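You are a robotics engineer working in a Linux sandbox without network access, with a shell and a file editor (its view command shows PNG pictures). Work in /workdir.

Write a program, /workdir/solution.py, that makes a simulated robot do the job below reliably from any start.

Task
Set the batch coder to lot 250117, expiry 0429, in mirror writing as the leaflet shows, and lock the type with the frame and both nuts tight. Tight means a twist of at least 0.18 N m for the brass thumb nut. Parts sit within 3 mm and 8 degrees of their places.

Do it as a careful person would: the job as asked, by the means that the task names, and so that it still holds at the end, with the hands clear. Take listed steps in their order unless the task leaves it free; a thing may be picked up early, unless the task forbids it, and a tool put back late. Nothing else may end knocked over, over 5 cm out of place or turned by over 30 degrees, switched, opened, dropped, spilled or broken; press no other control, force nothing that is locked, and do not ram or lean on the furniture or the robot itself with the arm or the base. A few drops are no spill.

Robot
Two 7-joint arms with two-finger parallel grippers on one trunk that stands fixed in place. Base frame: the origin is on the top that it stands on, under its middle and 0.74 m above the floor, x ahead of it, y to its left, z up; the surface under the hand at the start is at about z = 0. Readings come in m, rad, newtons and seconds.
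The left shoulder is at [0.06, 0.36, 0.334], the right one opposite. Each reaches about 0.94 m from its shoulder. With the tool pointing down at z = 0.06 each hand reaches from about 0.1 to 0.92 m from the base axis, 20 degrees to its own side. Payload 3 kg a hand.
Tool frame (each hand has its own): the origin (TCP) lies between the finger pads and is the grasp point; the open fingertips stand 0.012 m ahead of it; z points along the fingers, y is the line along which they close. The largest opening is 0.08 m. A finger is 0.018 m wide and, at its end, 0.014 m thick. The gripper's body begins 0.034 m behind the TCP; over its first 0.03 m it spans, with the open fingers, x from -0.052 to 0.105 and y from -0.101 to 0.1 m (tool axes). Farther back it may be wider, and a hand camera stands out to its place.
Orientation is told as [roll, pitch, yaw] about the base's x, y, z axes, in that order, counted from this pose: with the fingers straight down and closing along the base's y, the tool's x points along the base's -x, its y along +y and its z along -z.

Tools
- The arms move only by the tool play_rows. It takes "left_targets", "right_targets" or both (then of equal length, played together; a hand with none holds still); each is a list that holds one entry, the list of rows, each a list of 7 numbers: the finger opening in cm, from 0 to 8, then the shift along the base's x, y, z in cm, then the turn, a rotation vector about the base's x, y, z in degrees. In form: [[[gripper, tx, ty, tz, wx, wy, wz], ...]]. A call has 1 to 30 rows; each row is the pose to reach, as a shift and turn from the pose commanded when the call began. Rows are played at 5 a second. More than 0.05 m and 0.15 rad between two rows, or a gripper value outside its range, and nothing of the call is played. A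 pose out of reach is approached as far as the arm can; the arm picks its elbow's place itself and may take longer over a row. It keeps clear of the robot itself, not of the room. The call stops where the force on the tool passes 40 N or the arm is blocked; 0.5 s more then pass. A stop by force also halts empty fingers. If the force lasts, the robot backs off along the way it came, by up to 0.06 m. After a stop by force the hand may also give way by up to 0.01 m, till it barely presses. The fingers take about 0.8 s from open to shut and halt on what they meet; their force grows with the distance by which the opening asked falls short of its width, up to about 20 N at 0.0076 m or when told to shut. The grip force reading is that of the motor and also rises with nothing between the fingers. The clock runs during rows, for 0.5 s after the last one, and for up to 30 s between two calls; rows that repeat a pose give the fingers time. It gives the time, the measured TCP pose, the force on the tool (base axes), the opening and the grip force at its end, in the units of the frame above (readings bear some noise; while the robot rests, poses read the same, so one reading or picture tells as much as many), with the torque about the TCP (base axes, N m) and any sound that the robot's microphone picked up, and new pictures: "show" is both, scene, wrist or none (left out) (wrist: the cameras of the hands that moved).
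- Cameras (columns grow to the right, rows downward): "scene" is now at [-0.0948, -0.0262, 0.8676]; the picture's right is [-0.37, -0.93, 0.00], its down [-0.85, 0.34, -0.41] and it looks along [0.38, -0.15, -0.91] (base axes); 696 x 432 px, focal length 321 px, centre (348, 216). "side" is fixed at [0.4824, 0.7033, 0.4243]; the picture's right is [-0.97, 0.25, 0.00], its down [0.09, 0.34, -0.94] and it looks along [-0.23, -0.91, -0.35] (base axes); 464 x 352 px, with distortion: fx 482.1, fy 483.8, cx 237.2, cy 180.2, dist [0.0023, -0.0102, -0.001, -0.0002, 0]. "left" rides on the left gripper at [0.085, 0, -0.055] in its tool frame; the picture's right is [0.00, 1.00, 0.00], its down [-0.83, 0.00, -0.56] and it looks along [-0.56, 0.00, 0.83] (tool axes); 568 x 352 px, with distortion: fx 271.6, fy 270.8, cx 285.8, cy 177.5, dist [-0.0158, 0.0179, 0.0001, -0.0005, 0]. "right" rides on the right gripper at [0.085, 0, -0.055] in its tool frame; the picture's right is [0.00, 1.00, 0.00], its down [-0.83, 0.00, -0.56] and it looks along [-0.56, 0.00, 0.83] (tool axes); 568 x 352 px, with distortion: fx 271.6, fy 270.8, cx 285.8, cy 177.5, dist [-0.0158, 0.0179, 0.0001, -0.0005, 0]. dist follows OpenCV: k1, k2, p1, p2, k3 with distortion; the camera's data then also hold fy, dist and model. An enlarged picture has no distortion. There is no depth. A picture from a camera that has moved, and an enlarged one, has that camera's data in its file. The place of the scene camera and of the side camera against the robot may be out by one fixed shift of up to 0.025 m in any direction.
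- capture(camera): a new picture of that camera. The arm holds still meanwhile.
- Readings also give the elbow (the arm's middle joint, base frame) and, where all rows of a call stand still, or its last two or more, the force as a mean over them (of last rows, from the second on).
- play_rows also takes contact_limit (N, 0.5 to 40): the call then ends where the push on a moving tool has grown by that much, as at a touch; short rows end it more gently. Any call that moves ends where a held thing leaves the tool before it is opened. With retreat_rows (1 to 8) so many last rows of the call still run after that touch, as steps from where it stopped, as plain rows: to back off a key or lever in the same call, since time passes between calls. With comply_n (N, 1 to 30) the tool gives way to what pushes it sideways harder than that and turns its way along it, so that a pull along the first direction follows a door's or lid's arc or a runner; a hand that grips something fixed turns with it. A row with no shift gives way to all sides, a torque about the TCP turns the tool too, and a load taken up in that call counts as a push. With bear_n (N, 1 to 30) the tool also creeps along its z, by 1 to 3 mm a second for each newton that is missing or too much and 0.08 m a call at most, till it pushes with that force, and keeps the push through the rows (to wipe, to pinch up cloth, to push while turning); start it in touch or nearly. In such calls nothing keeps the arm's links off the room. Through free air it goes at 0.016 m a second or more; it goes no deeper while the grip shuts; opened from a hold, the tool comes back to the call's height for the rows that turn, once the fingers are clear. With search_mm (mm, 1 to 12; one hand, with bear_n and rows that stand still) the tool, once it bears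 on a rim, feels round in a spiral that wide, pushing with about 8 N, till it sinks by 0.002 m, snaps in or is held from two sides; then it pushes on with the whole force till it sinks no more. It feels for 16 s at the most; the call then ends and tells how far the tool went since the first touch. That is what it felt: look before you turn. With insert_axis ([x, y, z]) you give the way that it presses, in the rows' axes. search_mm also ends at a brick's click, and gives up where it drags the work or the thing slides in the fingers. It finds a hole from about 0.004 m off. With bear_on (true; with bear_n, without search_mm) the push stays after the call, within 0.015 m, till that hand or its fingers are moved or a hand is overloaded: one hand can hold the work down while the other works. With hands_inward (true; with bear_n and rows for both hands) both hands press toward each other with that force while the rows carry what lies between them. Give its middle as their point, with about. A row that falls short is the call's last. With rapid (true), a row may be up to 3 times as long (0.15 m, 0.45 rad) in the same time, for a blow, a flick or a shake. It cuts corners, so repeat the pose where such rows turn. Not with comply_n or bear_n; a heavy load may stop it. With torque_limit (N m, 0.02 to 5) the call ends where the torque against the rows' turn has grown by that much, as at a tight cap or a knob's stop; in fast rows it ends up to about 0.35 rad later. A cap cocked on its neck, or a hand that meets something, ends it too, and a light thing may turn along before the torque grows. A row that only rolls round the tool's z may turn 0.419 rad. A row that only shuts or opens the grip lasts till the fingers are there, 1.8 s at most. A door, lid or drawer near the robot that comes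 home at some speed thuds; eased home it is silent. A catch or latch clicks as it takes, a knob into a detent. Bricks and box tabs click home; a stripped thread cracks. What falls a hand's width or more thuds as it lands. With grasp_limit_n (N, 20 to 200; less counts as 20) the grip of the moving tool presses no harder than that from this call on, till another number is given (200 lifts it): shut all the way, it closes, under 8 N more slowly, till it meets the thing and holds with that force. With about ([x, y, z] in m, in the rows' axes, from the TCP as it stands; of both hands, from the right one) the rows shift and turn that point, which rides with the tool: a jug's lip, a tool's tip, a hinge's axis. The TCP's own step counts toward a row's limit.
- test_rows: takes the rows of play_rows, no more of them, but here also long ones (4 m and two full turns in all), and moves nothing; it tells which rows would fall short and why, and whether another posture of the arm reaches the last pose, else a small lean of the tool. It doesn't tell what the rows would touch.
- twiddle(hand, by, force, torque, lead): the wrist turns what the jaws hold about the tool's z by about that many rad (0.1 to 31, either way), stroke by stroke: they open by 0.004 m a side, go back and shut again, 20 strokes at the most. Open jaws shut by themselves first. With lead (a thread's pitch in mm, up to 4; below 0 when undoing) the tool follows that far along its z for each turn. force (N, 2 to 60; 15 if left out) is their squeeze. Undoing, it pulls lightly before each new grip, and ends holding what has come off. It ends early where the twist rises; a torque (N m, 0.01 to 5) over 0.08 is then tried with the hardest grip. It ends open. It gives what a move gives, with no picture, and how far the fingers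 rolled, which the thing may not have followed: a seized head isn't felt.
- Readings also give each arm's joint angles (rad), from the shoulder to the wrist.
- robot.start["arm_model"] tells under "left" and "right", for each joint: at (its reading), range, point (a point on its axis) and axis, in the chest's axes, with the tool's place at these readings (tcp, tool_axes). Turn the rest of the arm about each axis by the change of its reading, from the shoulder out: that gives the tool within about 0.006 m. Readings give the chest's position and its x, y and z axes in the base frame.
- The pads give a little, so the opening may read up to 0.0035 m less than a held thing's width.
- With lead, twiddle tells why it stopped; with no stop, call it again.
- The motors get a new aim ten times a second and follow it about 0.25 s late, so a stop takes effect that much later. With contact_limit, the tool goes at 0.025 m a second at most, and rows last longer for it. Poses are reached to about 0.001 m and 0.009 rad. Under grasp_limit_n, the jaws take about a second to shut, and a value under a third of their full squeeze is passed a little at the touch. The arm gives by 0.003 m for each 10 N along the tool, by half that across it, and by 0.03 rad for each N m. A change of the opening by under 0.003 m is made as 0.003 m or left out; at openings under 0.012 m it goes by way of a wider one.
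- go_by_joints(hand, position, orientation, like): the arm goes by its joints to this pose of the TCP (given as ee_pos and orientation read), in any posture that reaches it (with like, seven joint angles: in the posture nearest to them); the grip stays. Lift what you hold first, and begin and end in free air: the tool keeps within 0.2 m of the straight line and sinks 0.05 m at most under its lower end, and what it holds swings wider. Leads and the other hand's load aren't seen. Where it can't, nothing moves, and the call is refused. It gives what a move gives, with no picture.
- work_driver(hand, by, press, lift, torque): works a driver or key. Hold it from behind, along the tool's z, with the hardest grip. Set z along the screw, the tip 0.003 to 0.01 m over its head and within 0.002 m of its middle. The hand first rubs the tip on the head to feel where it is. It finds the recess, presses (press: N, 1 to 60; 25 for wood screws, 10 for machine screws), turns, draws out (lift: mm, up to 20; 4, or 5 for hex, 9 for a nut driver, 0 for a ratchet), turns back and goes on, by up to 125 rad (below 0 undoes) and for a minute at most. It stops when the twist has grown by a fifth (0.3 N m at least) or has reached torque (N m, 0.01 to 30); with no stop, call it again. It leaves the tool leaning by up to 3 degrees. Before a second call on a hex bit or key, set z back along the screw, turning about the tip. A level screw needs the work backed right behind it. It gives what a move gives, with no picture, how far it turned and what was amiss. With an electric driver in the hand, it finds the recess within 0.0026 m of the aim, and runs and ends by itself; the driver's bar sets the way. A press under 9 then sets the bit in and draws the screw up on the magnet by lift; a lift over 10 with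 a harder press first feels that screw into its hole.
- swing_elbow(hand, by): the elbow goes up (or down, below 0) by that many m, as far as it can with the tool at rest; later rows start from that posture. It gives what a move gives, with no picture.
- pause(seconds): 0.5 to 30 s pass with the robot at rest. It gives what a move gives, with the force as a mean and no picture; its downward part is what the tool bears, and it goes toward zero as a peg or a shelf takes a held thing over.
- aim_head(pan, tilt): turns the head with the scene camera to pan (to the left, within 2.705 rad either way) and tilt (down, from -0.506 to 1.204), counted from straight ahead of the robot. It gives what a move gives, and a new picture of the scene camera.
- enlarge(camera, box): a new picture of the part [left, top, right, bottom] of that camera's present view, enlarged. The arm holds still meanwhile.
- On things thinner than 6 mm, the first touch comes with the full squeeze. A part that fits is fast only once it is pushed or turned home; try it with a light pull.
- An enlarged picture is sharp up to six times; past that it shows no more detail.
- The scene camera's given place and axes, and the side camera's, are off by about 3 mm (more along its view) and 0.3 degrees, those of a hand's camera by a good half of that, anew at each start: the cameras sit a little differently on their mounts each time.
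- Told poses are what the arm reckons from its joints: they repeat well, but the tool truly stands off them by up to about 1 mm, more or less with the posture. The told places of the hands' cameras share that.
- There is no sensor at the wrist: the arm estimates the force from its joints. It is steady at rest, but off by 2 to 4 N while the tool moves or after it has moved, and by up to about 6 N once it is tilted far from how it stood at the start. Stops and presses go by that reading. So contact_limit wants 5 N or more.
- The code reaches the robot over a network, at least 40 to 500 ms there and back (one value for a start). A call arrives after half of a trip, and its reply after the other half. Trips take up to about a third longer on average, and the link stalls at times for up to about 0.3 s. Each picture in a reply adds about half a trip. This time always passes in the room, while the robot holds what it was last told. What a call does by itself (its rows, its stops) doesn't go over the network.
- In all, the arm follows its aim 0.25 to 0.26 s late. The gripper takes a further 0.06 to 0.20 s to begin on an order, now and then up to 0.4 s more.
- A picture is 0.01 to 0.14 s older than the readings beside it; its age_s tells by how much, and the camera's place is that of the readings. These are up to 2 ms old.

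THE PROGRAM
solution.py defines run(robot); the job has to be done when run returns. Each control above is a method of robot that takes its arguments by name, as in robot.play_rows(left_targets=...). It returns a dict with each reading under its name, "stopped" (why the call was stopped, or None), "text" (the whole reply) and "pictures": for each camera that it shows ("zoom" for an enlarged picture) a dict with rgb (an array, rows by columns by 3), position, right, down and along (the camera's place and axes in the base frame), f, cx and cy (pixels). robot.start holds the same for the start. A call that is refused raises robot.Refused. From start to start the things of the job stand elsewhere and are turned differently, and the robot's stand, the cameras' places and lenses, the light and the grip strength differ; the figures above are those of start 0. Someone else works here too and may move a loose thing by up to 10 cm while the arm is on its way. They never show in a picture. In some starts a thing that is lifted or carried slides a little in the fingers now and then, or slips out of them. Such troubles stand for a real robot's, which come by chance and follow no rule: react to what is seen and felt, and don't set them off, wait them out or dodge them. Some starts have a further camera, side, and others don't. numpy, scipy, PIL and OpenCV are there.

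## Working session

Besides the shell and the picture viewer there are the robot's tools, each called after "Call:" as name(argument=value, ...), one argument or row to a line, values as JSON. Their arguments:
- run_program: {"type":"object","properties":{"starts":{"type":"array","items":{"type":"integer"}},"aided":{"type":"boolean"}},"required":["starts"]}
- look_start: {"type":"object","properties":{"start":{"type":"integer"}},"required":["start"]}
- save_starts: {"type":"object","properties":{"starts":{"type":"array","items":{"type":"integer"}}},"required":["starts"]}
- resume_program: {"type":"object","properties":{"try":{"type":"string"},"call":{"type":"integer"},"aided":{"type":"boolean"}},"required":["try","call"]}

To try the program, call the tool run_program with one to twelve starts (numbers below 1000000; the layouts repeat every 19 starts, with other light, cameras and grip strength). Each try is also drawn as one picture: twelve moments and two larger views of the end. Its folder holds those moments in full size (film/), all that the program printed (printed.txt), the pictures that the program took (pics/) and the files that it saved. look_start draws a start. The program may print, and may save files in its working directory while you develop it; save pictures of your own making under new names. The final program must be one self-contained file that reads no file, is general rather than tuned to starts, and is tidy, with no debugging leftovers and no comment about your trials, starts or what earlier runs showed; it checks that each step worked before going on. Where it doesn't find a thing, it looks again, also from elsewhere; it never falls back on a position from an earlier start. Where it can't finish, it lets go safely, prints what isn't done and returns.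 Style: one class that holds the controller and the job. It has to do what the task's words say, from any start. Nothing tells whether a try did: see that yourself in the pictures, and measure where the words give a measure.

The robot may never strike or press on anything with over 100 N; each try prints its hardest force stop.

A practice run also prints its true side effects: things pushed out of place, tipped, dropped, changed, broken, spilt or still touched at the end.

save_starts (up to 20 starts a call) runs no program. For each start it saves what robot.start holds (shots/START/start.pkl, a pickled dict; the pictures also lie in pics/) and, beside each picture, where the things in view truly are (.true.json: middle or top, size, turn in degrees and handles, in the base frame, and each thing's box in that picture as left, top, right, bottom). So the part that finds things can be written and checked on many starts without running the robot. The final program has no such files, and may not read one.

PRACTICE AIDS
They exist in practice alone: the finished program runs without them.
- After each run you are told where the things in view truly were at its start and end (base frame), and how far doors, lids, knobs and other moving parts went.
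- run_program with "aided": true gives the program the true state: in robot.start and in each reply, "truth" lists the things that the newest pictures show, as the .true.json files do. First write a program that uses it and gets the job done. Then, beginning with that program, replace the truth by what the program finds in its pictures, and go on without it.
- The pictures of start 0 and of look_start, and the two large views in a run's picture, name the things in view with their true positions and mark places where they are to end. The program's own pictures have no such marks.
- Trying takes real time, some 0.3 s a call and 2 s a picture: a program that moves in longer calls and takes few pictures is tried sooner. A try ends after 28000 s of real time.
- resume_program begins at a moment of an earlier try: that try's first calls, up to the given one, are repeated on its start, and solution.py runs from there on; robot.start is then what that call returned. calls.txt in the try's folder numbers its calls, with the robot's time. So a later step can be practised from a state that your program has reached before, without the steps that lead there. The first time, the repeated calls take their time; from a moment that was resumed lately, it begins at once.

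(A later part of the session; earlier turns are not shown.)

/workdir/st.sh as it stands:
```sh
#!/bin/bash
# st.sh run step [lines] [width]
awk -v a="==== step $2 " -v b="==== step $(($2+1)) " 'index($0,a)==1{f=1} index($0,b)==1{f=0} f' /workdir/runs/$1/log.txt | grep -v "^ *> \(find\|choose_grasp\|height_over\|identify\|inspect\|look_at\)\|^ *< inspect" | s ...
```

```bash
cd /workdir; ./st.sh 035_start39 13 1,400 175 | grep -v "^ *< height_over\|^ *> tighten" | sed -n 28,150p
```

```text
 < look_at_nut P[271.1 149.2 54.3] y-90.3 l0.0
 .764 1060.5 r 1 [270.8 148.7 60.9] [-0.2 0. 169.6] F [-0.8, 0.1, 0.0] Tz 0.0 w 33.3 0.2 q3 0.5 q7 -82 
 .765 1069.6 r 30 torque=0.7 [270.5 148.6 61. ] [0.3 0.2 170.4] F [-1.2, 1.0, -0.6] Tz 0.05 w 33.0 0.0 q3 0.5 q7 -83 
 fit 766 NUT P[271.3 149.4 53.9] y-90.3 l0.0 moved [-0.26 0.23 -0.48 -0. -0.01 0. ] share 0.94
 < look_at_nut P[271.3 149.4 53.9] y-90.3 l0.0
 .767 1070.8 r 1 [270.3 148.4 60.9] [0.3 0.1 169.9] F [-1.4, 1.4, -0.5] Tz 0.06 w 33.0 0.0 q3 0.5 q7 -82 
 .768 1079.8 r 30 torque=0.7 [270.7 148.7 60.6] [0.1 0.1 170.2] F [-1.6, 0.1, -1.6] Tz 0.03 w 33.3 0.1 q3 0.5 q7 -82 
 fit 769 NUT P[271.7 149.4 53.4] y-90.3 l0.0 moved [0.06 0.37 -0.46 -0.01 -0.01 -0. ] share 0.94
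 < look_at_nut P[271.7 149.4 53.4] y-90.3 l0.0
 .770 1080.9 r 1 [270.4 148.6 60.1] [0.1 0. 169.9] F [-1.5, -0.4, -2.1] Tz 0.01 w 33.3 0.0 q3 0.5 q7 -82 
 .771 1089.8 r 30 torque=0.7 [270.8 149.1 59.7] [0. 0.3 170.2] F [0.0, 0.0, -0.6] Tz -0.09 w 32.4 0.0 q3 0.5 q7 -82 
 fit 772 NUT P[271.9 149.5 52.6] y-90.3 l0.0 moved [-0.12 0.19 -0.82 -0.01 0. 0. ] share 0.85
 < look_at_nut P[271.9 149.5 52.6] y-90.3 l0.0
 .773 1090.9 r 1 [270.4 149.1 58.6] [0. 0.2 169.6] F [-0.3, 0.2, -0.7] Tz -0.01 w 32.4 0.1 q3 0.5 q7 -81 
 .774 1100.0 r 30 torque=0.7 [270.3 148.8 58.7] [-0.1 0. 170. ] F [-1.2, -0.5, -1.2] Tz 0.01 w 32.7 0.1 q3 0.5 q7 -81 
 fit 775 NUT P[272. 149.4 52.1] y-90.3 l0.0 moved [0.08 0.1 -0.52 -0.01 -0. -0. ] share 0.89
 < look_at_nut P[272. 149.4 52.1] y-90.3 l0.0
 .776 1101.1 r 1 [270.1 149.2 58.9] [0. 0. 169.8] F [-1.5, -0.4, -1.4] Tz 0.0 w 32.7 0.0 q3 0.5 q7 -81 
 .777 1110.2 r 30 torque=0.7 [270.4 149.5 58.9] [-0.1 0.3 170.2] F [0.1, 0.4, -1.3] Tz -0.02 w 32.7 0.2 q3 0.5 q7 -82 
 fit 778 NUT P[271.8 149.4 51.3] y-90.3 l0.0 moved [0.02 -0.14 -0.75 -0.03 -0. -0. ] share 0.83
 < look_at_nut P[271.8 149.4 51.3] y-90.3 l0.0
 .779 1111.4 r 1 [270.8 148.3 57.7] [-0.1 0.2 169.6] F [0.3, 0.7, -1.4] Tz -0.03 w 32.7 0.0 q3 0.5 q7 -81 
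 .780 1120.3 r 30 torque=0.7 [270.6 148.6 57.7] [0.1 0. 169.9] F [-0.6, 0.2, -1.3] Tz -0.05 w 33.0 0.1 q3 0.5 q7 -82 
 fit 781 NUT P[272.1 149.2 50.6] y-90.3 l0.0 moved [0.18 0.28 -0.72 -0.04 -0.01 0. ] share 0.85
 < look_at_nut P[272.1 149.2 50.6] y-90.3 l0.0
 .782 1121.4 r 1 [270.8 148.5 56.3] [0.1 0.1 169.7] F [-0.9, -0.2, -1.0] Tz -0.01 w 33.0 0.0 q3 0.5 q7 -81 
 .783 1130.1 r 30 torque=0.7 [271.3 149. 57.2] [0.2 -0.1 170.2] F [-1.3, 0.3, -1.0] Tz -0.12 w 33.3 0.0 q3 0.5 q7 -82 
 fit 784 NUT P[272. 149.3 49.8] y-90.3 l0.0 moved [-0.11 -0.09 -0.77 -0.05 -0. 0. ] share 0.90
 < look_at_nut P[272. 149.3 49.8] y-90.3 l0.0
 .785 1131.2 r 1 [271. 149. 56.9] [0.2 -0.2 169.7] F [-1.0, 0.2, -1.0] Tz -0.07 w 33.3 0.1 q3 0.5 q7 -82 
 .786 1134.5 r 12 torque=0.7 [269.9 148. 56.7] [0. 0.3 81.6] F [-2.8, -5.0, 1.0] Tz -0.04 w 24.6 23.8 q3 0.2 q7 -5 
 .787 1136.4 r 3 torque=0.7 [269.9 148. 56.6] [0. 0.3 81.5] F [-1.5, -0.2, -0.8] Tz -0.04 w 32.7 0.1 q3 0.2 q7 -5 
 .788 1138.1 r 5 torque=0.7 [271.2 149.5 56.2] [0.1 0. 169.9] F [-1.3, -0.7, -1.4] Tz -0.07 w 32.7 0.1 q3 0.5 q7 -81 
 < tighten 0.00
 fit 789 NUT P[271.9 149.5 49.9] y-90.3 l0.0 moved [-0.17 -0.08 0.05 -0.01 -0.02 0. ] share 0.89
 < look_at_nut P[271.9 149.5 49.9] y-90.3 l0.0
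 .790 1139.2 r 1 [271.2 149.6 56.3] [0.1 0. 169.7] F [-1.4, -0.7, -1.4] Tz -0.08 w 32.7 0.1 q3 0.5 q7 -80 
 .791 1142.6 r 12 torque=0.7 [270.1 148.8 55.7] [0. 0.1 81.5] F [-3.1, -0.6, -0.9] Tz -0.01 w 24.6 23.6 q3 0.2 q7 -4 
 .792 1144.1 r 3 torque=0.7 [270.5 148.9 56.7] [-0.1 0.1 81.7] F [-0.5, 0.4, -1.7] Tz 0.0 w 32.7 0.0 q3 0.2 q7 -4 
 .793 1145.8 r 5 torque=0.7 [270.4 148.9 56.5] [-0.2 -0.2 170.2] F [-0.4, -0.7, -0.4] Tz -0.05 w 32.7 0.2 q3 0.5 q7 -81 
 < tighten -0.01
 fit 794 NUT P[272.1 149.4 49.5] y-90.3 l0.0 moved [0.11 0.12 -0.41 -0.03 -0.02 0. ] share 0.91
 < look_at_nut P[272.1 149.4 49.5] y-90.3 l0.0
 .795 1146.9 r 1 [270.4 148.9 56.4] [-0.2 -0.3 169.6] F [-0.3, -0.9, -0.4] Tz -0.04 w 32.7 0.0 q3 0.5 q7 -81 
 .796 1150.3 r 12 torque=0.7 [269.8 148.6 56.1] [0. -0.2 81.6] F [-3.4, -0.4, -0.2] Tz -0.02 w 24.9 23.9 q3 0.2 q7 -4 
 .797 1151.8 r 3 torque=0.7 [270.9 148.8 55.9] [0. -0.1 81.6] F [0.1, 1.1, -1.3] Tz -0.01 w 33.0 0.1 q3 0.2 q7 -4 
 .798 1153.5 r 5 torque=0.7 [270.6 148.6 55.4] [-0.2 0.2 170.1] F [0.5, -0.2, -0.2] Tz -0.05 w 33.0 0.0 q3 0.5 q7 -80 
 < tighten -0.01
 fit 799 NUT P[272.2 149.3 49.1] y-90.3 l0.0 moved [0.05 0.1 -0.37 -0.03 -0.01 0. ] share 0.86
 < look_at_nut P[272.2 149.3 49.1] y-90.3 l0.0
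 .800 1154.6 r 1 [270.6 148.6 55.4] [-0.2 0.1 169.5] F [0.1, -0.1, -0.1] Tz -0.03 w 33.0 0.0 q3 0.5 q7 -80 
 .801 1158.1 r 12 torque=0.7 [270. 148.2 55. ] [-0.2 -0.1 81.5] F [-5.1, -0.6, -1.0] Tz 0.0 w 24.9 24.2 q3 0.2 q7 -4 
 .802 1160.0 r 3 torque=0.7 [270. 148.1 55. ] [-0.2 -0.1 81.5] F [-0.6, 0.4, -1.7] Tz -0.03 w 33.0 0.1 q3 0.2 q7 -4 
 .803 1161.7 r 5 torque=0.7 [270.5 148.8 55.6] [-0.1 0.1 170.5] F [-0.3, 0.0, -0.6] Tz -0.08 w 33.0 0.0 q3 0.5 q7 -80 
 < tighten 0.03
 fit 804 NUT P[272.1 149.3 49. ] y-90.3 l0.0 moved [-0.03 -0.04 -0.12 -0.03 -0. 0. ] share 0.89
 < look_at_nut P[272.1 149.3 49. ] y-90.3 l0.0
 .805 1162.8 r 1 [270.6 148.6 55.6] [-0.1 0.1 169.9] F [-0.2, 0.3, -0.6] Tz -0.07 w 33.0 0.0 q3 0.5 q7 -80 
 .806 1166.4 r 12 torque=0.7 [270.1 148.8 55. ] [0.1 -0.3 81.7] F [-1.3, 2.6, -1.3] Tz 0.01 w 24.9 24.1 q3 0.3 q7 -3 
 .807 1167.9 r 3 torque=0.7 [270.7 148.7 55.5] [0.1 -0.3 81.7] F [-0.2, 0.2, -0.8] Tz -0.05 w 33.0 0.1 q3 0.3 q7 -3 
 .808 1169.6 r 5 torque=0.7 [270.6 148.6 55.8] [-0.3 0.1 170.6] F [0.2, 0.1, -1.5] Tz -0.05 w 33.0 0.1 q3 0.5 q7 -80 
 < tighten 0.06
 fit 809 NUT P[272.1 149.5 48.9] y-90.3 l0.0 moved [-0.16 0.01 -0.05 -0.02 0. 0. ] share 0.90
 < look_at_nut P[272.1 149.5 48.9] y-90.3 l0.0
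 .810 1170.7 r 1 [270.8 148.6 55.8] [-0.3 0. 170. ] F [-0.2, 0.4, -1.7] Tz -0.05 w 33.0 0.1 q3 0.5 q7 -80 
 .811 1174.4 r 12 torque=0.7 [270. 148.9 54.9] [0. -0.4 82.1] F [-0.5, 1.0, -0.2] Tz 0.02 w 24.9 24.1 q3 0.3 q7 -3 
 .812 1175.9 r 3 torque=0.7 [270. 148.9 54.9] [0. -0.4 81.7] F [-0.1, 0.1, -0.6] Tz 0.02 w 32.7 0.0 q3 0.3 q7 -3 
 .813 1177.6 r 5 torque=0.7 [270.6 149.2 55.5] [0.2 0.2 170.3] F [0.0, 0.1, -0.9] Tz 0.09 w 32.7 0.1 q3 0.5 q7 -80 
 < tighten 0.00
 fit 814 NUT P[272. 149.6 48.9] y-90.3 l0.0 moved [-0.06 -0.1 0.01 -0.03 0. 0. ] share 0.89
 < look_at_nut P[272. 149.6 48.9] y-90.3 l0.0
 .815 1178.9 r 1 [270.8 149.1 55.4] [0.2 0.1 169.7] F [-0.2, 0.1, -1.0] Tz 0.08 w 32.7 0.1 q3 0.5 q7 -80 
 .816 1182.2 r 12 torque=0.7 [270.2 149. 54.8] [0.2 0. 81.6] F [-0.8, -0.8, -1.1] Tz 0.03 w 24.9 24.3 q3 0.3 q7 -3 
 .817 1183.6 r 3 torque=0.7 [270.2 149. 54.7] [0.2 0. 81.6] F [-0.4, -0.2, -1.1] Tz -0.04 w 32.7 0.0 q3 0.3 q7 -3 
 .818 1185.4 r 5 torque=0.7 [270.2 149.4 55.3] [-0.2 0. 170.2] F [-0.4, 1.2, -1.1] Tz -0.07 w 32.7 0.0 q3 0.5 q7 -80 
 < tighten 0.07
 fit 819 NUT P[272.2 149.2 48.7] y-90.3 l0.0 moved [0.36 0.15 -0.19 -0.04 -0. -0. ] share 0.91
 < look_at_nut P[272.2 149.2 48.7] y-90.3 l0.0
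 .820 1186.5 r 1 [270.5 148.9 55.1] [0. 0. 169.7] F [-0.3, 1.2, -1.0] Tz -0.02 w 32.7 0.0 q3 0.5 q7 -80 
 .821 1190.2 r 12 torque=0.7 [270.1 148.8 54.6] [0. 0.1 81.9] F [-1.1, 0.9, -1.1] Tz -0.01 w 24.9 24.0 q3 0.2 q7 -3 
 .822 1191.7 r 3 torque=0.7 [270.1 148.8 54.6] [0. 0.1 81.9] F [-1.0, 1.0, -1.1] Tz -0.06 w 32.7 0.0 q3 0.2 q7 -3 
 .823 1193.3 r 5 torque=0.7 [271. 148.4 55.2] [-0.2 -0.1 170. ] F [-1.1, 0.4, -1.5] Tz 0.06 w 32.7 0.0 q3 0.5 q7 -80 
 < tighten 0.05
 fit 824 NUT P[272.3 149.7 48.8] y-90.3 l0.0 moved [-0.46 0.1 0.11 -0.05 0. -0. ] share 0.90
 < look_at_nut P[272.3 149.7 48.8] y-90.3 l0.0
 .825 1194.4 r 1 [270.9 148.8 54.9] [-0.1 -0.1 169.7] F [-0.7, 0.1, -1.2] Tz 0.08 w 32.7 0.2 q3 0.5 q7 -80 
 .826 1197.7 r 12 torque=0.7 [270.3 149.4 54.7] [0.3 -0.2 82.1] F [-1.4, 2.6, -0.8] Tz 0.01 w 24.9 23.7 q3 0.3 q7 -4 
 .827 1199.2 r 3 torque=0.7 [270.7 149.1 54.7] [0.3 -0.2 81.6] F [-0.1, 0.5, -1.0] Tz -0.09 w 32.7 0.1 q3 0.2 q7 -4 
 .828 1200.8 r 5 torque=0.7 [270.4 149.4 54.8] [0.2 0.2 169.9] F [-0.4, 0.7, -1.1] Tz -0.04 w 32.7 0.1 q3 0.5 q7 -79 
 < tighten 0.10
 fit 829 NUT P[272.3 149.6 49.1] y-90.3 l0.0 moved [0.07 0.04 0.24 -0.03 -0.01 0. ] share 0.88
 < look_at_nut P[272.3 149.6 49.1] y-90.3 l0.0
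 .830 1201.9 r 1 [270.5 149.5 55.9] [0.1 0.2 169.8] F [-0.5, 0.3, -1.2] Tz -0.07 w 32.7 0.1 q3 0.5 q7 -79 
 .831 1205.6 r 12 torque=0.7 [270.1 149. 55.2] [-0.1 0.1 82. ] F [0.5, 1.8, -1.8] Tz -0.03 w 24.6 23.8 q3 0.2 q7 -4 
 .832 1207.1 r 3 torque=0.7 [270.1 149.1 55.2] [-0.1 0.1 81.5] F [-0.2, 1.3, -2.1] Tz -0.03 w 32.7 0.0 q3 0.2 q7 -3 
 .833 1208.9 r 5 torque=0.7 [271. 149.1 55.7] [0.2 -0.2 170.1] F [-0.6, 0.0, -0.6] Tz -0.06 w 32.7 0.0 q3 0.5 q7 -80 
 < tighten 0.00
 fit 834 NUT P[272.3 149.5 49.2] y-90.3 l0.0 moved [0.08 0.02 0.09 -0.03 -0.01 0. ] share 0.84
 < look_at_nut P[272.3 149.5 49.2] y-90.3 l0.0
 .835 1210.1 r 1 [270.8 149.2 55.8] [0.2 -0.2 169.8] F [-0.7, 0.0, -0.6] Tz -0.04 w 32.7 0.0 q3 0.5 q7 -80 
 .836 1214.7 r 12 torque=0.7 [270.3 149.3 55.1] [0.2 -0.1 81.7] F [-1.7, 1.0, -0.2] Tz 0.1 w 24.6 24.0 q3 0.2 q7 -4 
 .837 1216.2 r 3 torque=0.7 [270.3 149.3 55.1] [0.2 -0.1 81.7] F [-1.2, -0.1, -0.8] Tz -0.04 w 32.7 0.1 q3 0.2 q7 -4 
 .838 1217.9 r 5 torque=0.7 [270.6 149.1 55.4] [0. 0.3 170. ] F [-0.9, -0.5, -0.7] Tz -0.03 w 32.7 0.0 q3 0.5 q7 -79 
 < tighten 0.14
 fit 839 NUT P[272.2 149.6 48.9] y-90.3 l0.0 moved [-0.03 -0.17 -0.28 -0.01 -0.02 0. ] share 0.86
 < look_at_nut P[272.2 149.6 48.9] y-90.3 l0.0
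 .840 1219.0 r 1 [270.6 149.2 55.5] [0.1 0.2 169.5] F [-0.7, -0.4, -0.4] Tz 0.0 w 32.7 0.1 q3 0.5 q7 -79 
 .841 1222.3 r 12 torque=0.7 [270.3 148.8 54.8] [0. -0.3 81.9] F [-0.2, -0.4, -0.7] Tz 0.01 w 24.6 24.3 q3 0.3 q7 -3 
 .842 1223.8 r 3 torque=0.7 [270.2 148.9 54.8] [-0.2 0.2 81.8] F [-0.1, 0.0, -0.7] Tz -0.08 w 32.7 0.0 q3 0.3 q7 -3 
 .843 1225.4 r 5 torque=0.7 [270.2 148.7 55.4] [-0.1 0.2 170.1] F [0.3, 0.0, -2.3] Tz -0.07 w 32.7 0.0 q3 0.5 q7 -80 
 < tighten 0.09
 fit 844 NUT P[272.1 149.5 48.9] y-90.3 l0.0 moved [0.08 -0.06 -0.04 -0.02 -0.01 0. ] share 0.86
 < look_at_nut P[272.1 149.5 48.9] y-90.3 l0.0
 .845 1226.5 r 1 [270.5 149. 55.4] [-0.1 0.1 169.6] F [0.5, 0.3, -2.1] Tz -0.03 w 32.7 0.1 q3 0.5 q7 -79 
 .846 1230.6 r 12 torque=0.7 [270.1 148.5 54.9] [0. -0.3 81.9] F [-0.2, -0.1, 0.2] Tz 0.22 w 24.6 24.2 q3 0.3 q7 -3 
 .847 1232.1 r 3 torque=0.7 [270.1 148.5 54.9] [0. -0.3 81.9] F [0.2, 0.5, -0.3] Tz 0.07 w 32.7 0.1 q3 0.3 q7 -3 
 .848 1233.7 r 5 torque=0.7 [270.7 148.9 55.4] [-0.2 0.1 170.3] F [-0.9, -0.2, -1.6] Tz -0.01 w 32.7 0.1 q3 0.5 q7 -80 
 < tighten 0.15
 fit 849 NUT P[272.2 149.4 49. ] y-90.3 l0.0 moved [0.09 0.13 0.13 -0.01 -0.01 0. ] share 0.86
 < look_at_nut P[272.2 149.4 49. ] y-90.3 l0.0
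 .850 1234.8 r 1 [270.6 148.7 55.1] [-0.1 0. 169.8] F [-0.6, -0.3, -1.5] Tz 0.01 w 32.7 0.0 q3 0.5 q7 -80 
 .851 1238.1 r 12 torque=0.7 [269.9 148.5 55. ] [0.1 -0.4 82.2] F [-1.8, -0.7, -0.8] Tz -0.01 w 24.6 24.0 q3 0.2 q7 -4 
 .852 1239.6 r 3 torque=0.7 [269.9 148.6 55. ] [-0.1 0. 81.7] F [-1.0, -0.8, -0.7] Tz -0.04 w 32.7 0.1 q3 0.2 q7 -3 
```

```bash
cd /workdir && grep -c "tighten" runs/*/log.txt | grep -v ":0"; for r in 035_start39 035_start47 035_start19; do echo $r; grep "< tighten" runs/$r/log.txt | awk '{printf "%s ",$3}'; echo; done; ./st.sh 035_start47 13 1,400 175 | grep -v "^ *< height_over\|^ *> tighten\|< look_at_nut" | sed -n 38,100p
```

```text
runs/026_start12/log.txt:38
runs/035_start19/log.txt:59
runs/035_start39/log.txt:38
runs/035_start47/log.txt:13
035_start39
0.00 -0.01 -0.01 0.03 0.06 0.00 0.07 0.05 0.10 0.00 0.14 0.09 0.15 0.03 0.08 0.08 0.02 0.15 0.07 
035_start47
-0.02 0.08 0.14 0.18 0.17 0.19 
035_start19
0.12 0.16 0.03 0.09 0.06 0.13 0.11 0.14 0.17 0.17 0.15 0.07 0.18 0.09 0.16 0.15 0.13 0.09 -0.01 -0.02 0.01 -0.02 -0.01 -0.01 -0.01 0.00 -0.01 0.00 0.00 
 .528 896.1 l 30 torque=0.7 [319.2 -50.9 57.3] [-0.1 0.2 -9.5] F [-1.0, -0.5, 0.6] Tz 0.1 w 32.6 0.1 q3 0.0 q7 48 
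 fit 529 NUT P[318.5 -50.6 52.3] y-90.0 l0.0 moved [0.03 -0.1 -0.71 0.03 -0.03 -0. ] share 0.88
 .530 897.8 l 1 [319.3 -51.1 56.1] [0. 0.2 -10.1] F [-0.5, -0.3, 0.8] Tz 0.12 w 32.6 0.0 q3 0.0 q7 48 
 .531 907.0 l 30 torque=0.7 [319. -51.2 57.4] [0.2 -0.1 -9.5] F [-2.2, -1.0, 0.9] Tz -0.01 w 33.0 0.1 q3 -0.0 q7 49 
 fit 532 NUT P[318.7 -50.3 51.6] y-90.0 l0.0 moved [-0.26 0.17 -0.67 0.01 -0.02 -0. ] share 0.83
 .533 908.7 l 1 [319. -51.5 56.3] [0.1 -0.1 -9.8] F [-1.5, -1.1, 1.0] Tz 0.03 w 33.0 0.1 q3 0.0 q7 48 
 .534 918.0 l 30 torque=0.7 [319.3 -51.4 56.2] [0.2 -0.1 -9.3] F [-0.1, -0.5, -0.8] Tz 0.02 w 33.0 0.0 q3 -0.0 q7 49 
 fit 535 NUT P[318.5 -50.1 50.8] y-90.0 l0.0 moved [-0.17 -0.11 -0.82 0.02 -0.02 -0. ] share 0.83
 .536 919.8 l 1 [319.5 -51.1 54.9] [0.3 -0.1 -9.9] F [-0.5, -0.8, -0.1] Tz 0.11 w 33.0 0.0 q3 -0.0 q7 48 
 .537 929.3 l 30 torque=0.7 [319.4 -50.6 55.3] [0.2 -0.2 -9.8] F [-1.1, -0.4, -0.5] Tz 0.0 w 33.4 0.0 q3 0.0 q7 49 
 fit 538 NUT P[318.4 -50.3 50. ] y-90.0 l0.0 moved [0.14 -0.13 -0.74 0.02 -0. -0. ] share 0.87
 .539 931.0 l 1 [319.3 -50.6 55.2] [0.2 -0.2 -10.1] F [-0.9, -0.3, -0.3] Tz 0.0 w 33.4 0.0 q3 0.0 q7 49 
 .540 940.1 l 30 torque=0.7 [319.8 -50.8 55.2] [0. -0.2 -9.7] F [-1.1, -0.2, 1.0] Tz 0.06 w 33.0 0.0 q3 0.0 q7 49 
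 fit 541 NUT P[318.3 -50.2 49.3] y-90.0 l0.0 moved [-0.04 -0.08 -0.73 0.03 0. -0. ] share 0.87
 .542 942.0 l 1 [319.6 -50.4 53.4] [0. -0.1 -9.9] F [-1.8, 0.7, 1.2] Tz 0.16 w 33.0 0.0 q3 0.0 q7 49 
 .543 945.7 l 12 torque=0.7 [319.9 -50.4 53.3] [-0.1 -0.1 -97.8] F [0.5, 0.2, 1.5] Tz 0.22 w 24.9 42.9 q3 0.3 q7 -27 
 .544 947.5 l 3 torque=0.7 [319.8 -50.4 53.3] [-0.1 -0.1 -97.8] F [0.1, 0.4, 1.3] Tz 0.24 w 32.8 0.0 q3 0.3 q7 -27 
 .545 949.4 l 5 torque=0.7 [319.3 -50.6 54.2] [-0.1 0. -9.2] F [1.4, -0.2, 0.9] Tz -0.01 w 32.8 0.1 q3 0.0 q7 49 
 < tighten -0.02
 fit 546 NUT P[318.1 -50.1 49. ] y-90.0 l0.0 moved [-0.12 -0.25 -0.34 0.01 0.01 0. ] share 0.85
 .547 951.1 l 1 [319.2 -50.8 53. ] [-0.1 0. -9.8] F [0.4, -0.7, 1.3] Tz 0.17 w 32.8 0.1 q3 0.0 q7 48 
 .548 955.1 l 12 torque=0.7 [319.9 -50.4 53.3] [0.1 0.1 -97.7] F [4.4, 2.0, 1.3] Tz 0.16 w 24.9 43.1 q3 0.3 q7 -25 
 .549 957.2 l 3 torque=0.7 [319.9 -50.4 53.2] [0. 0.1 -97.9] F [-0.6, 0.4, 1.2] Tz 0.08 w 32.8 0.0 q3 0.3 q7 -26 
 .550 959.1 l 5 torque=0.7 [318.9 -51.8 53.5] [0. 0. -9.2] F [-0.8, 0.5, 0.2] Tz 0.07 w 32.8 0.0 q3 0.0 q7 50 
 < tighten 0.08
 fit 551 NUT P[318. -50. 49.1] y-90.0 l0.0 moved [-0.15 -0.1 0.12 0.03 0.01 0. ] share 0.84
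 .552 961.0 l 1 [319.1 -50.7 53.4] [0.1 0. -9.7] F [0.1, 0.2, 0.2] Tz 0.21 w 32.8 0.0 q3 0.0 q7 49 
 .553 965.7 l 12 torque=0.7 [319.6 -50.3 53.5] [0.1 -0.1 -98. ] F [5.3, 0.3, -0.1] Tz 0.19 w 24.9 43.0 q3 0.3 q7 -25 
 .554 967.9 l 3 torque=0.7 [319.6 -50.3 53.4] [0. -0.1 -98.1] F [-0.9, 0.7, -0.4] Tz 0.05 w 33.0 0.1 q3 0.3 q7 -25 
 .555 969.8 l 5 torque=0.7 [319.1 -50.4 54.2] [0.1 -0.1 -9.5] F [-0.4, 0.2, 0.3] Tz 0.1 w 33.0 0.1 q3 0.0 q7 50 
 < tighten 0.14
 fit 556 NUT P[318.1 -50.1 49. ] y-90.0 l0.0 moved [0.18 0.11 -0.03 0.03 -0.01 0. ] share 0.88
 .557 971.5 l 1 [319. -50.4 54.1] [0.1 -0.1 -10.1] F [0.1, 0.2, 0.8] Tz 0.06 w 33.0 0.1 q3 0.0 q7 50 
 .558 976.5 l 12 torque=0.7 [319.4 -50.8 54.3] [0.1 0. -97.8] F [3.0, -0.7, 0.0] Tz 0.3 w 24.9 43.4 q3 0.3 q7 -24 
 .559 978.2 l 3 torque=0.7 [318.9 -51. 53.7] [0.1 0. -97.8] F [-1.1, -0.1, 0.5] Tz 0.12 w 33.0 0.0 q3 0.3 q7 -24 
 .560 980.1 l 5 torque=0.7 [318.8 -50.7 53.4] [-0.4 0.1 -9.3] F [-1.6, -0.5, 0.3] Tz 0.15 w 33.0 0.0 q3 0.1 q7 50 
 < tighten 0.18
 fit 561 NUT P[317.8 -50.1 48.8] y-90.0 l0.0 moved [-0.02 -0.33 -0.23 0.03 -0.01 0. ] share 0.87
 .562 981.9 l 1 [318.9 -50.7 53.4] [-0.3 0. -9.9] F [-1.5, -0.7, 0.6] Tz 0.08 w 33.0 0.1 q3 0.1 q7 50 
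 .563 986.6 l 12 torque=0.7 [319.7 -51. 53.6] [0.2 -0.1 -97.9] F [4.4, -1.1, 0.2] Tz 0.15 w 24.9 43.3 q3 0.3 q7 -24 
 .564 989.2 l 3 torque=0.7 [319.6 -51. 53.6] [0.2 -0.1 -98. ] F [-1.5, -1.6, 0.1] Tz -0.02 w 33.0 0.1 q3 0.3 q7 -24 
 .565 991.1 l 5 torque=0.7 [318.6 -51.1 53.3] [-0.3 -0.1 -9.6] F [-1.4, -0.4, 1.8] Tz 0.07 w 33.0 0.1 q3 0.1 q7 51 
 < tighten 0.17
 fit 566 NUT P[317.7 -50.1 48.8] y-90.0 l0.0 moved [-0.04 -0.07 0.03 0.01 0.01 0. ] share 0.84
 .567 992.9 l 1 [318.8 -51. 53.2] [-0.3 -0.1 -9.9] F [-1.4, -0.1, 1.7] Tz 0.06 w 33.0 0.1 q3 0.1 q7 50 
 .568 997.6 l 12 torque=0.7 [319.5 -51. 53.1] [0.1 -0.1 -97.9] F [3.6, 0.4, 0.2] Tz 0.29 w 24.9 42.6 q3 0.4 q7 -23 
 .569 1000.1 l 3 torque=0.7 [319.5 -51. 53.1] [0.1 -0.1 -98. ] F [-1.5, 0.5, 0.2] Tz 0.1 w 33.0 0.1 q3 0.4 q7 -23 
 .570 1002.0 l 5 torque=0.7 [318.9 -51.9 54. ] [-0.1 0. -9.7] F [-0.8, 1.3, 1.1] Tz -0.02 w 33.0 0.0 q3 0.1 q7 51 
 < tighten 0.19
 fit 571 NUT P[317.9 -50. 49. ] y-90.0 l0.0 moved [-0.07 0.19 0.14 0.02 0.01 0. ] share 0.88
 .572 1003.8 l 1 [318.9 -52. 53.6] [-0.1 0. -10.1] F [-1.1, 1.1, 0.3] Tz -0.05 w 33.0 0.2 q3 0.1 q7 51 
 .573 1007.1 l 12 torque=0.7 [319.9 -51.4 53.3] [0. -0.2 -54.4] F [0.4, -1.7, 1.3] Tz 0.12 w 24.4 42.8 q3 0.2 q7 14 row 6 (left hand): the torque grew by the amount asked; the
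 ! RuntimeError('stopped in row 6 (left hand): the torque grew by the amount asked; the commanded pose is now the measured one')
 ! RuntimeError('stopped in row 6 (left hand): the torque grew by the amount asked; the commanded pose is now the measured one')
> recover
 .574 1008.6 l 1 grasp_=50 [318.8 -50.6 53.3] [0. -0.2 -54.2] F [-0.5, 0.0, 0.9] Tz 0.05 w 32.6 0.0 q3 0.2 q7 14 
 .575 1009.7 l 1 [319.2 -49.8 91.6] [0. -0.2 -54.2] F [-1.8, 0.8, 1.2] Tz 0.1 w 32.6 0.0 q3 0.3 q7 11 
 .577 1013.9 l 12 [429.4 169.5 280.3] [0.1 24.9 0.1] F [-1.0, 0.0, -1.7] Tz -0.03 w 80.1 0.0 q3 0.0 q7 19 
 .580 1016.9 l 5 [360.7 249.6 269.3] [0.1 34.9 -0.1] F [-1.4, 0.5, -0.5] Tz 0.09 w 80.1 0.0 q3 -0.0 q7 12 
 .583 1021.1 l 11 [400. 319.9 659.6] [-0.2 0.2 0.1] F [-0.8, 0.5, -0.7] Tz -0.07 w 80.1 0.1 q3 -0.1 q7 10 
 .585 1025.5 r 12 [428.9 -169.6 280.7] [0. 25.2 -0.1] F [-0.9, 1.2, 1.2] Tz 0.2 w 79.9 0.0 q3 0.3 q7 18 
 .588 1028.5 r 5 [359.4 -249.9 270.9] [0.3 34.7 0. ] F [-0.1, 1.5, 0.4] Tz 0.35 w 79.9 0.1 q3 0.2 q7 10 
 > look_over [..]
```

```bash
cd /workdir && ./st.sh 026_start12 13 1,400 175 | grep -v "^ *< height_over\|^ *> tighten\|< look_at_nut" | tail -48; grep "< tighten" runs/026_start12/log.txt | awk '{printf "%s ",$3}'; ls runs | tr '\n' ' '; grep -n "twiddle" x*.py | head
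```

```text
 .356 530.0 l 3 torque=0.7 [299.9 97. 57.7] [-0.1 0.2 -92.9] F [-0.8, -1.5, -0.4] Tz -0.09 w 32.5 0.1 q3 0.6 q7 -21 
 .357 531.8 l 5 torque=0.7 [300.3 96.8 57.2] [0. 0.1 -4.3] F [0.3, 0.5, -1.3] Tz 0.08 w 32.5 0.0 q3 0.3 q7 56 
 < tighten -0.01
 fit 358 NUT P[297.9 97.7 52.5] y-85.0 l0.0 moved [0.01 -0.42 -0.9 -0.01 0.03 0. ] share 0.91
 .359 533.2 l 1 [300.1 96.7 57.2] [0.1 0.1 -4.8] F [0.0, 0.5, -0.9] Tz -0.05 w 32.5 0.1 q3 0.3 q7 55 
 .360 542.4 l 30 torque=0.7 [300. 97.2 56.7] [-0.1 0.2 -4.3] F [-1.1, -1.1, 0.8] Tz -0.06 w 33.0 0.1 q3 0.3 q7 55 
 .361 545.8 l 12 torque=0.7 [299. 96.8 56.4] [-0.1 0.2 -93. ] F [-0.3, 0.2, 2.1] Tz -0.11 w 25.0 44.7 q3 0.5 q7 -20 
 .362 547.4 l 3 torque=0.7 [299. 96.8 56.4] [-0.1 0.2 -93. ] F [-0.8, -1.1, -0.8] Tz -0.01 w 33.0 0.1 q3 0.5 q7 -20 
 .363 549.2 l 5 torque=0.7 [299.1 97. 56.8] [0.1 -0.1 -4.5] F [0.4, 0.1, -0.2] Tz -0.12 w 33.0 0.0 q3 0.3 q7 56 
 < tighten -0.10
 fit 364 NUT P[297.3 97.8 51.6] y-85.0 l0.0 moved [-0.09 -0.57 -0.89 0.03 0.03 -0. ] share 0.87
 .365 550.6 l 1 [298.3 96.5 55.5] [0.1 -0.1 -5. ] F [0.8, 0.2, 0.4] Tz -0.06 w 33.0 0.1 q3 0.3 q7 56 
 .366 559.5 l 30 torque=0.7 [298.2 96.5 55.4] [0.1 0.2 -4.6] F [0.5, -0.5, -0.7] Tz -0.07 w 33.4 0.0 q3 0.2 q7 55 
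 .367 563.1 l 12 torque=0.7 [298.2 97.4 55.2] [-0.1 0.3 -92.8] F [0.8, 0.2, 1.2] Tz -0.12 w 24.8 45.0 q3 0.5 q7 -19 
 .368 564.9 l 3 torque=0.7 [298.4 97.2 55.6] [-0.1 0.3 -92.7] F [0.8, -0.5, 0.3] Tz -0.01 w 32.8 0.0 q3 0.5 q7 -19 
 .369 566.7 l 5 torque=0.7 [298.2 96.6 55.9] [0. 0.2 -4.2] F [0.2, -0.3, -1.2] Tz -0.09 w 32.8 0.0 q3 0.3 q7 56 
 < tighten -0.11
 fit 370 NUT P[296.4 98.1 50.6] y-85.0 l0.0 moved [-0.38 -0.89 -1.02 0.03 0.04 0. ] share 0.87
 .371 568.1 l 1 [297.7 97.5 54.5] [0.1 0.2 -4.8] F [-0.2, 0.0, -0.9] Tz -0.08 w 32.8 0.0 q3 0.3 q7 56 
 .372 577.3 l 30 torque=0.7 [297.5 97.3 54.6] [-0.1 0.1 -4.4] F [-0.3, -0.3, -0.4] Tz -0.05 w 32.8 0.1 q3 0.2 q7 55 
 .373 580.9 l 12 torque=0.7 [297.5 97.3 54.5] [-0.3 0.1 -92.8] F [1.5, -1.0, -0.3] Tz -0.02 w 24.6 45.5 q3 0.5 q7 -19 
 .374 582.7 l 3 torque=0.7 [297.5 97.3 54.5] [-0.3 0.1 -92.8] F [0.9, -0.8, -0.6] Tz -0.03 w 32.5 0.1 q3 0.5 q7 -19 
 .375 584.5 l 5 torque=0.7 [298.2 97. 54.9] [-0.2 0.2 -4.3] F [-1.5, -0.9, 0.2] Tz -0.06 w 32.5 0.0 q3 0.3 q7 56 
 < tighten 0.01
 fit 376 NUT P[295.2 98.1 49.7] y-85.0 l0.0 moved [-0.15 -1.12 -0.93 0.02 0.02 -0. ] share 0.86
 .377 585.9 l 1 [296.4 97.8 53.7] [-0.1 0.2 -4.8] F [-1.7, -0.2, 0.8] Tz -0.1 w 32.5 0.1 q3 0.3 q7 56 
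 .378 589.5 l 12 torque=0.7 [296.8 98.4 53.6] [-0.4 0.1 -92.9] F [2.1, 3.1, -0.4] Tz -0.11 w 24.4 45.1 q3 0.5 q7 -19 
 .379 591.6 l 3 torque=0.7 [296.8 98.4 53.5] [-0.4 0.1 -93. ] F [-1.1, -1.4, -0.5] Tz -0.14 w 33.4 0.1 q3 0.5 q7 -19 
 .380 593.4 l 5 torque=0.7 [296.8 97.4 54. ] [-0.1 0. -4.4] F [1.0, -1.1, -0.9] Tz -0.15 w 33.4 0.1 q3 0.2 q7 56 
 < tighten 0.03
 fit 381 NUT P[294.7 98.2 49.6] y-85.0 l0.0 moved [-0.12 -0.53 -0.12 0.01 0. -0. ] share 0.88
 .382 594.8 l 1 [295.9 97. 53.8] [0. 0. -4.9] F [0.3, -1.1, -1.0] Tz -0.06 w 33.4 0.0 q3 0.2 q7 56 
 .383 599.4 l 12 torque=0.7 [296.8 97.1 53.8] [0.2 0. -92.3] F [2.6, -0.1, -0.4] Tz 0.2 w 24.6 45.0 q3 0.5 q7 -18 
 .384 600.9 l 3 torque=0.7 [296.1 96.7 53.9] [0.2 0. -92.9] F [-0.4, -1.4, -0.1] Tz -0.18 w 32.5 0.1 q3 0.5 q7 -18 
 .385 602.7 l 5 torque=0.7 [296.5 97.1 54.1] [-0.1 0.1 -4.4] F [0.1, -0.5, -0.1] Tz -0.08 w 32.5 0.1 q3 0.2 q7 55 
 < tighten 0.38
 fit 386 NUT P[294.8 98.2 49.4] y-85.0 l0.0 moved [-0.05 0.07 -0.18 0.02 0.02 -0. ] share 0.88
 .387 604.1 l 1 [296.4 97.1 54. ] [-0.1 0.1 -5. ] F [0.3, -0.2, -0.1] Tz -0.03 w 32.5 0.1 q3 0.2 q7 55 
 .388 609.1 l 12 torque=0.7 [296.7 96.8 54.1] [0.2 -0.1 -92.5] F [3.3, 2.2, 0.6] Tz 0.27 w 24.6 45.5 q3 0.5 q7 -19 
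 .389 611.6 l 3 torque=0.7 [296.7 96.8 54.1] [0.1 0. -92.5] F [0.4, -0.5, 0.5] Tz -0.08 w 32.5 0.0 q3 0.5 q7 -19 
 .390 613.4 l 5 torque=0.7 [296.1 96.8 53.4] [-0.2 0. -4.7] F [-0.9, 0.2, 0.4] Tz -0.17 w 32.5 0.0 q3 0.2 q7 55 
 < tighten 0.35
 .391 614.3 l 1 [295.9 97.5 93.5] [-0.2 0. -5.1] F [-1.3, -1.3, -1.3] Tz -0.09 w 32.5 0.0 q3 0.4 q7 43 
 .393 616.2 l 4 [308.3 27.9 101.4] [0. 0. -5.] F [-0.2, 0.1, 0.7] Tz -0.02 w 32.5 0.0 q3 0.4 q7 54 
 > locate_holder [view394]
 fit 394 HOLDER P[317.8 30.1 32.2] y-85.1 l0.2 moved [-0.06 0.26 0.17 0.15 0.19 -3.15] share 0.26
 fit 394 HOLDER P[317.8 30.1 32.1] y-85.2 l0.2 moved [-0.09 0.31 0.14 0.14 0.14 -0.23] share 0.26
 fit 394 HOLDER P[304.7 29.5 31.9] y-83.1 l0.4 moved [0.12 -10.36 -0.11 0.21 0.32 4.87] share 0.86
-0.02 -0.02 -0.01 -0.10 -0.11 0.01 0.03 0.38 0.35 -0.01 -0.01 0.09 -0.01 -0.01 0.02 0.09 0.12 0.20 0.31 002_start0 003_start3 004_start14 004_start4 005_start1 006_start14 007_start14 008_start14 009_start14 010_start14 011_start14 012_start14 013_start14 014_start0 014_start1 014_start13 014_start15 014_start16 014_start17 014_start2 014_start6 014_start8 014_start9 015_start14 016_start14 017_start14 018_start14 019_start14 020_start14 021_start12 021_start14 022_start12 023_start12 024_start12 025_start12 026_start12 027_start1 027_start9 028_start9 029_start1 030_start0 030_start1 031_start1 032_start9 033_start1 033_start9 034_start20 034_start28 035_start19 035_start35 035_start39 035_start47 
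```

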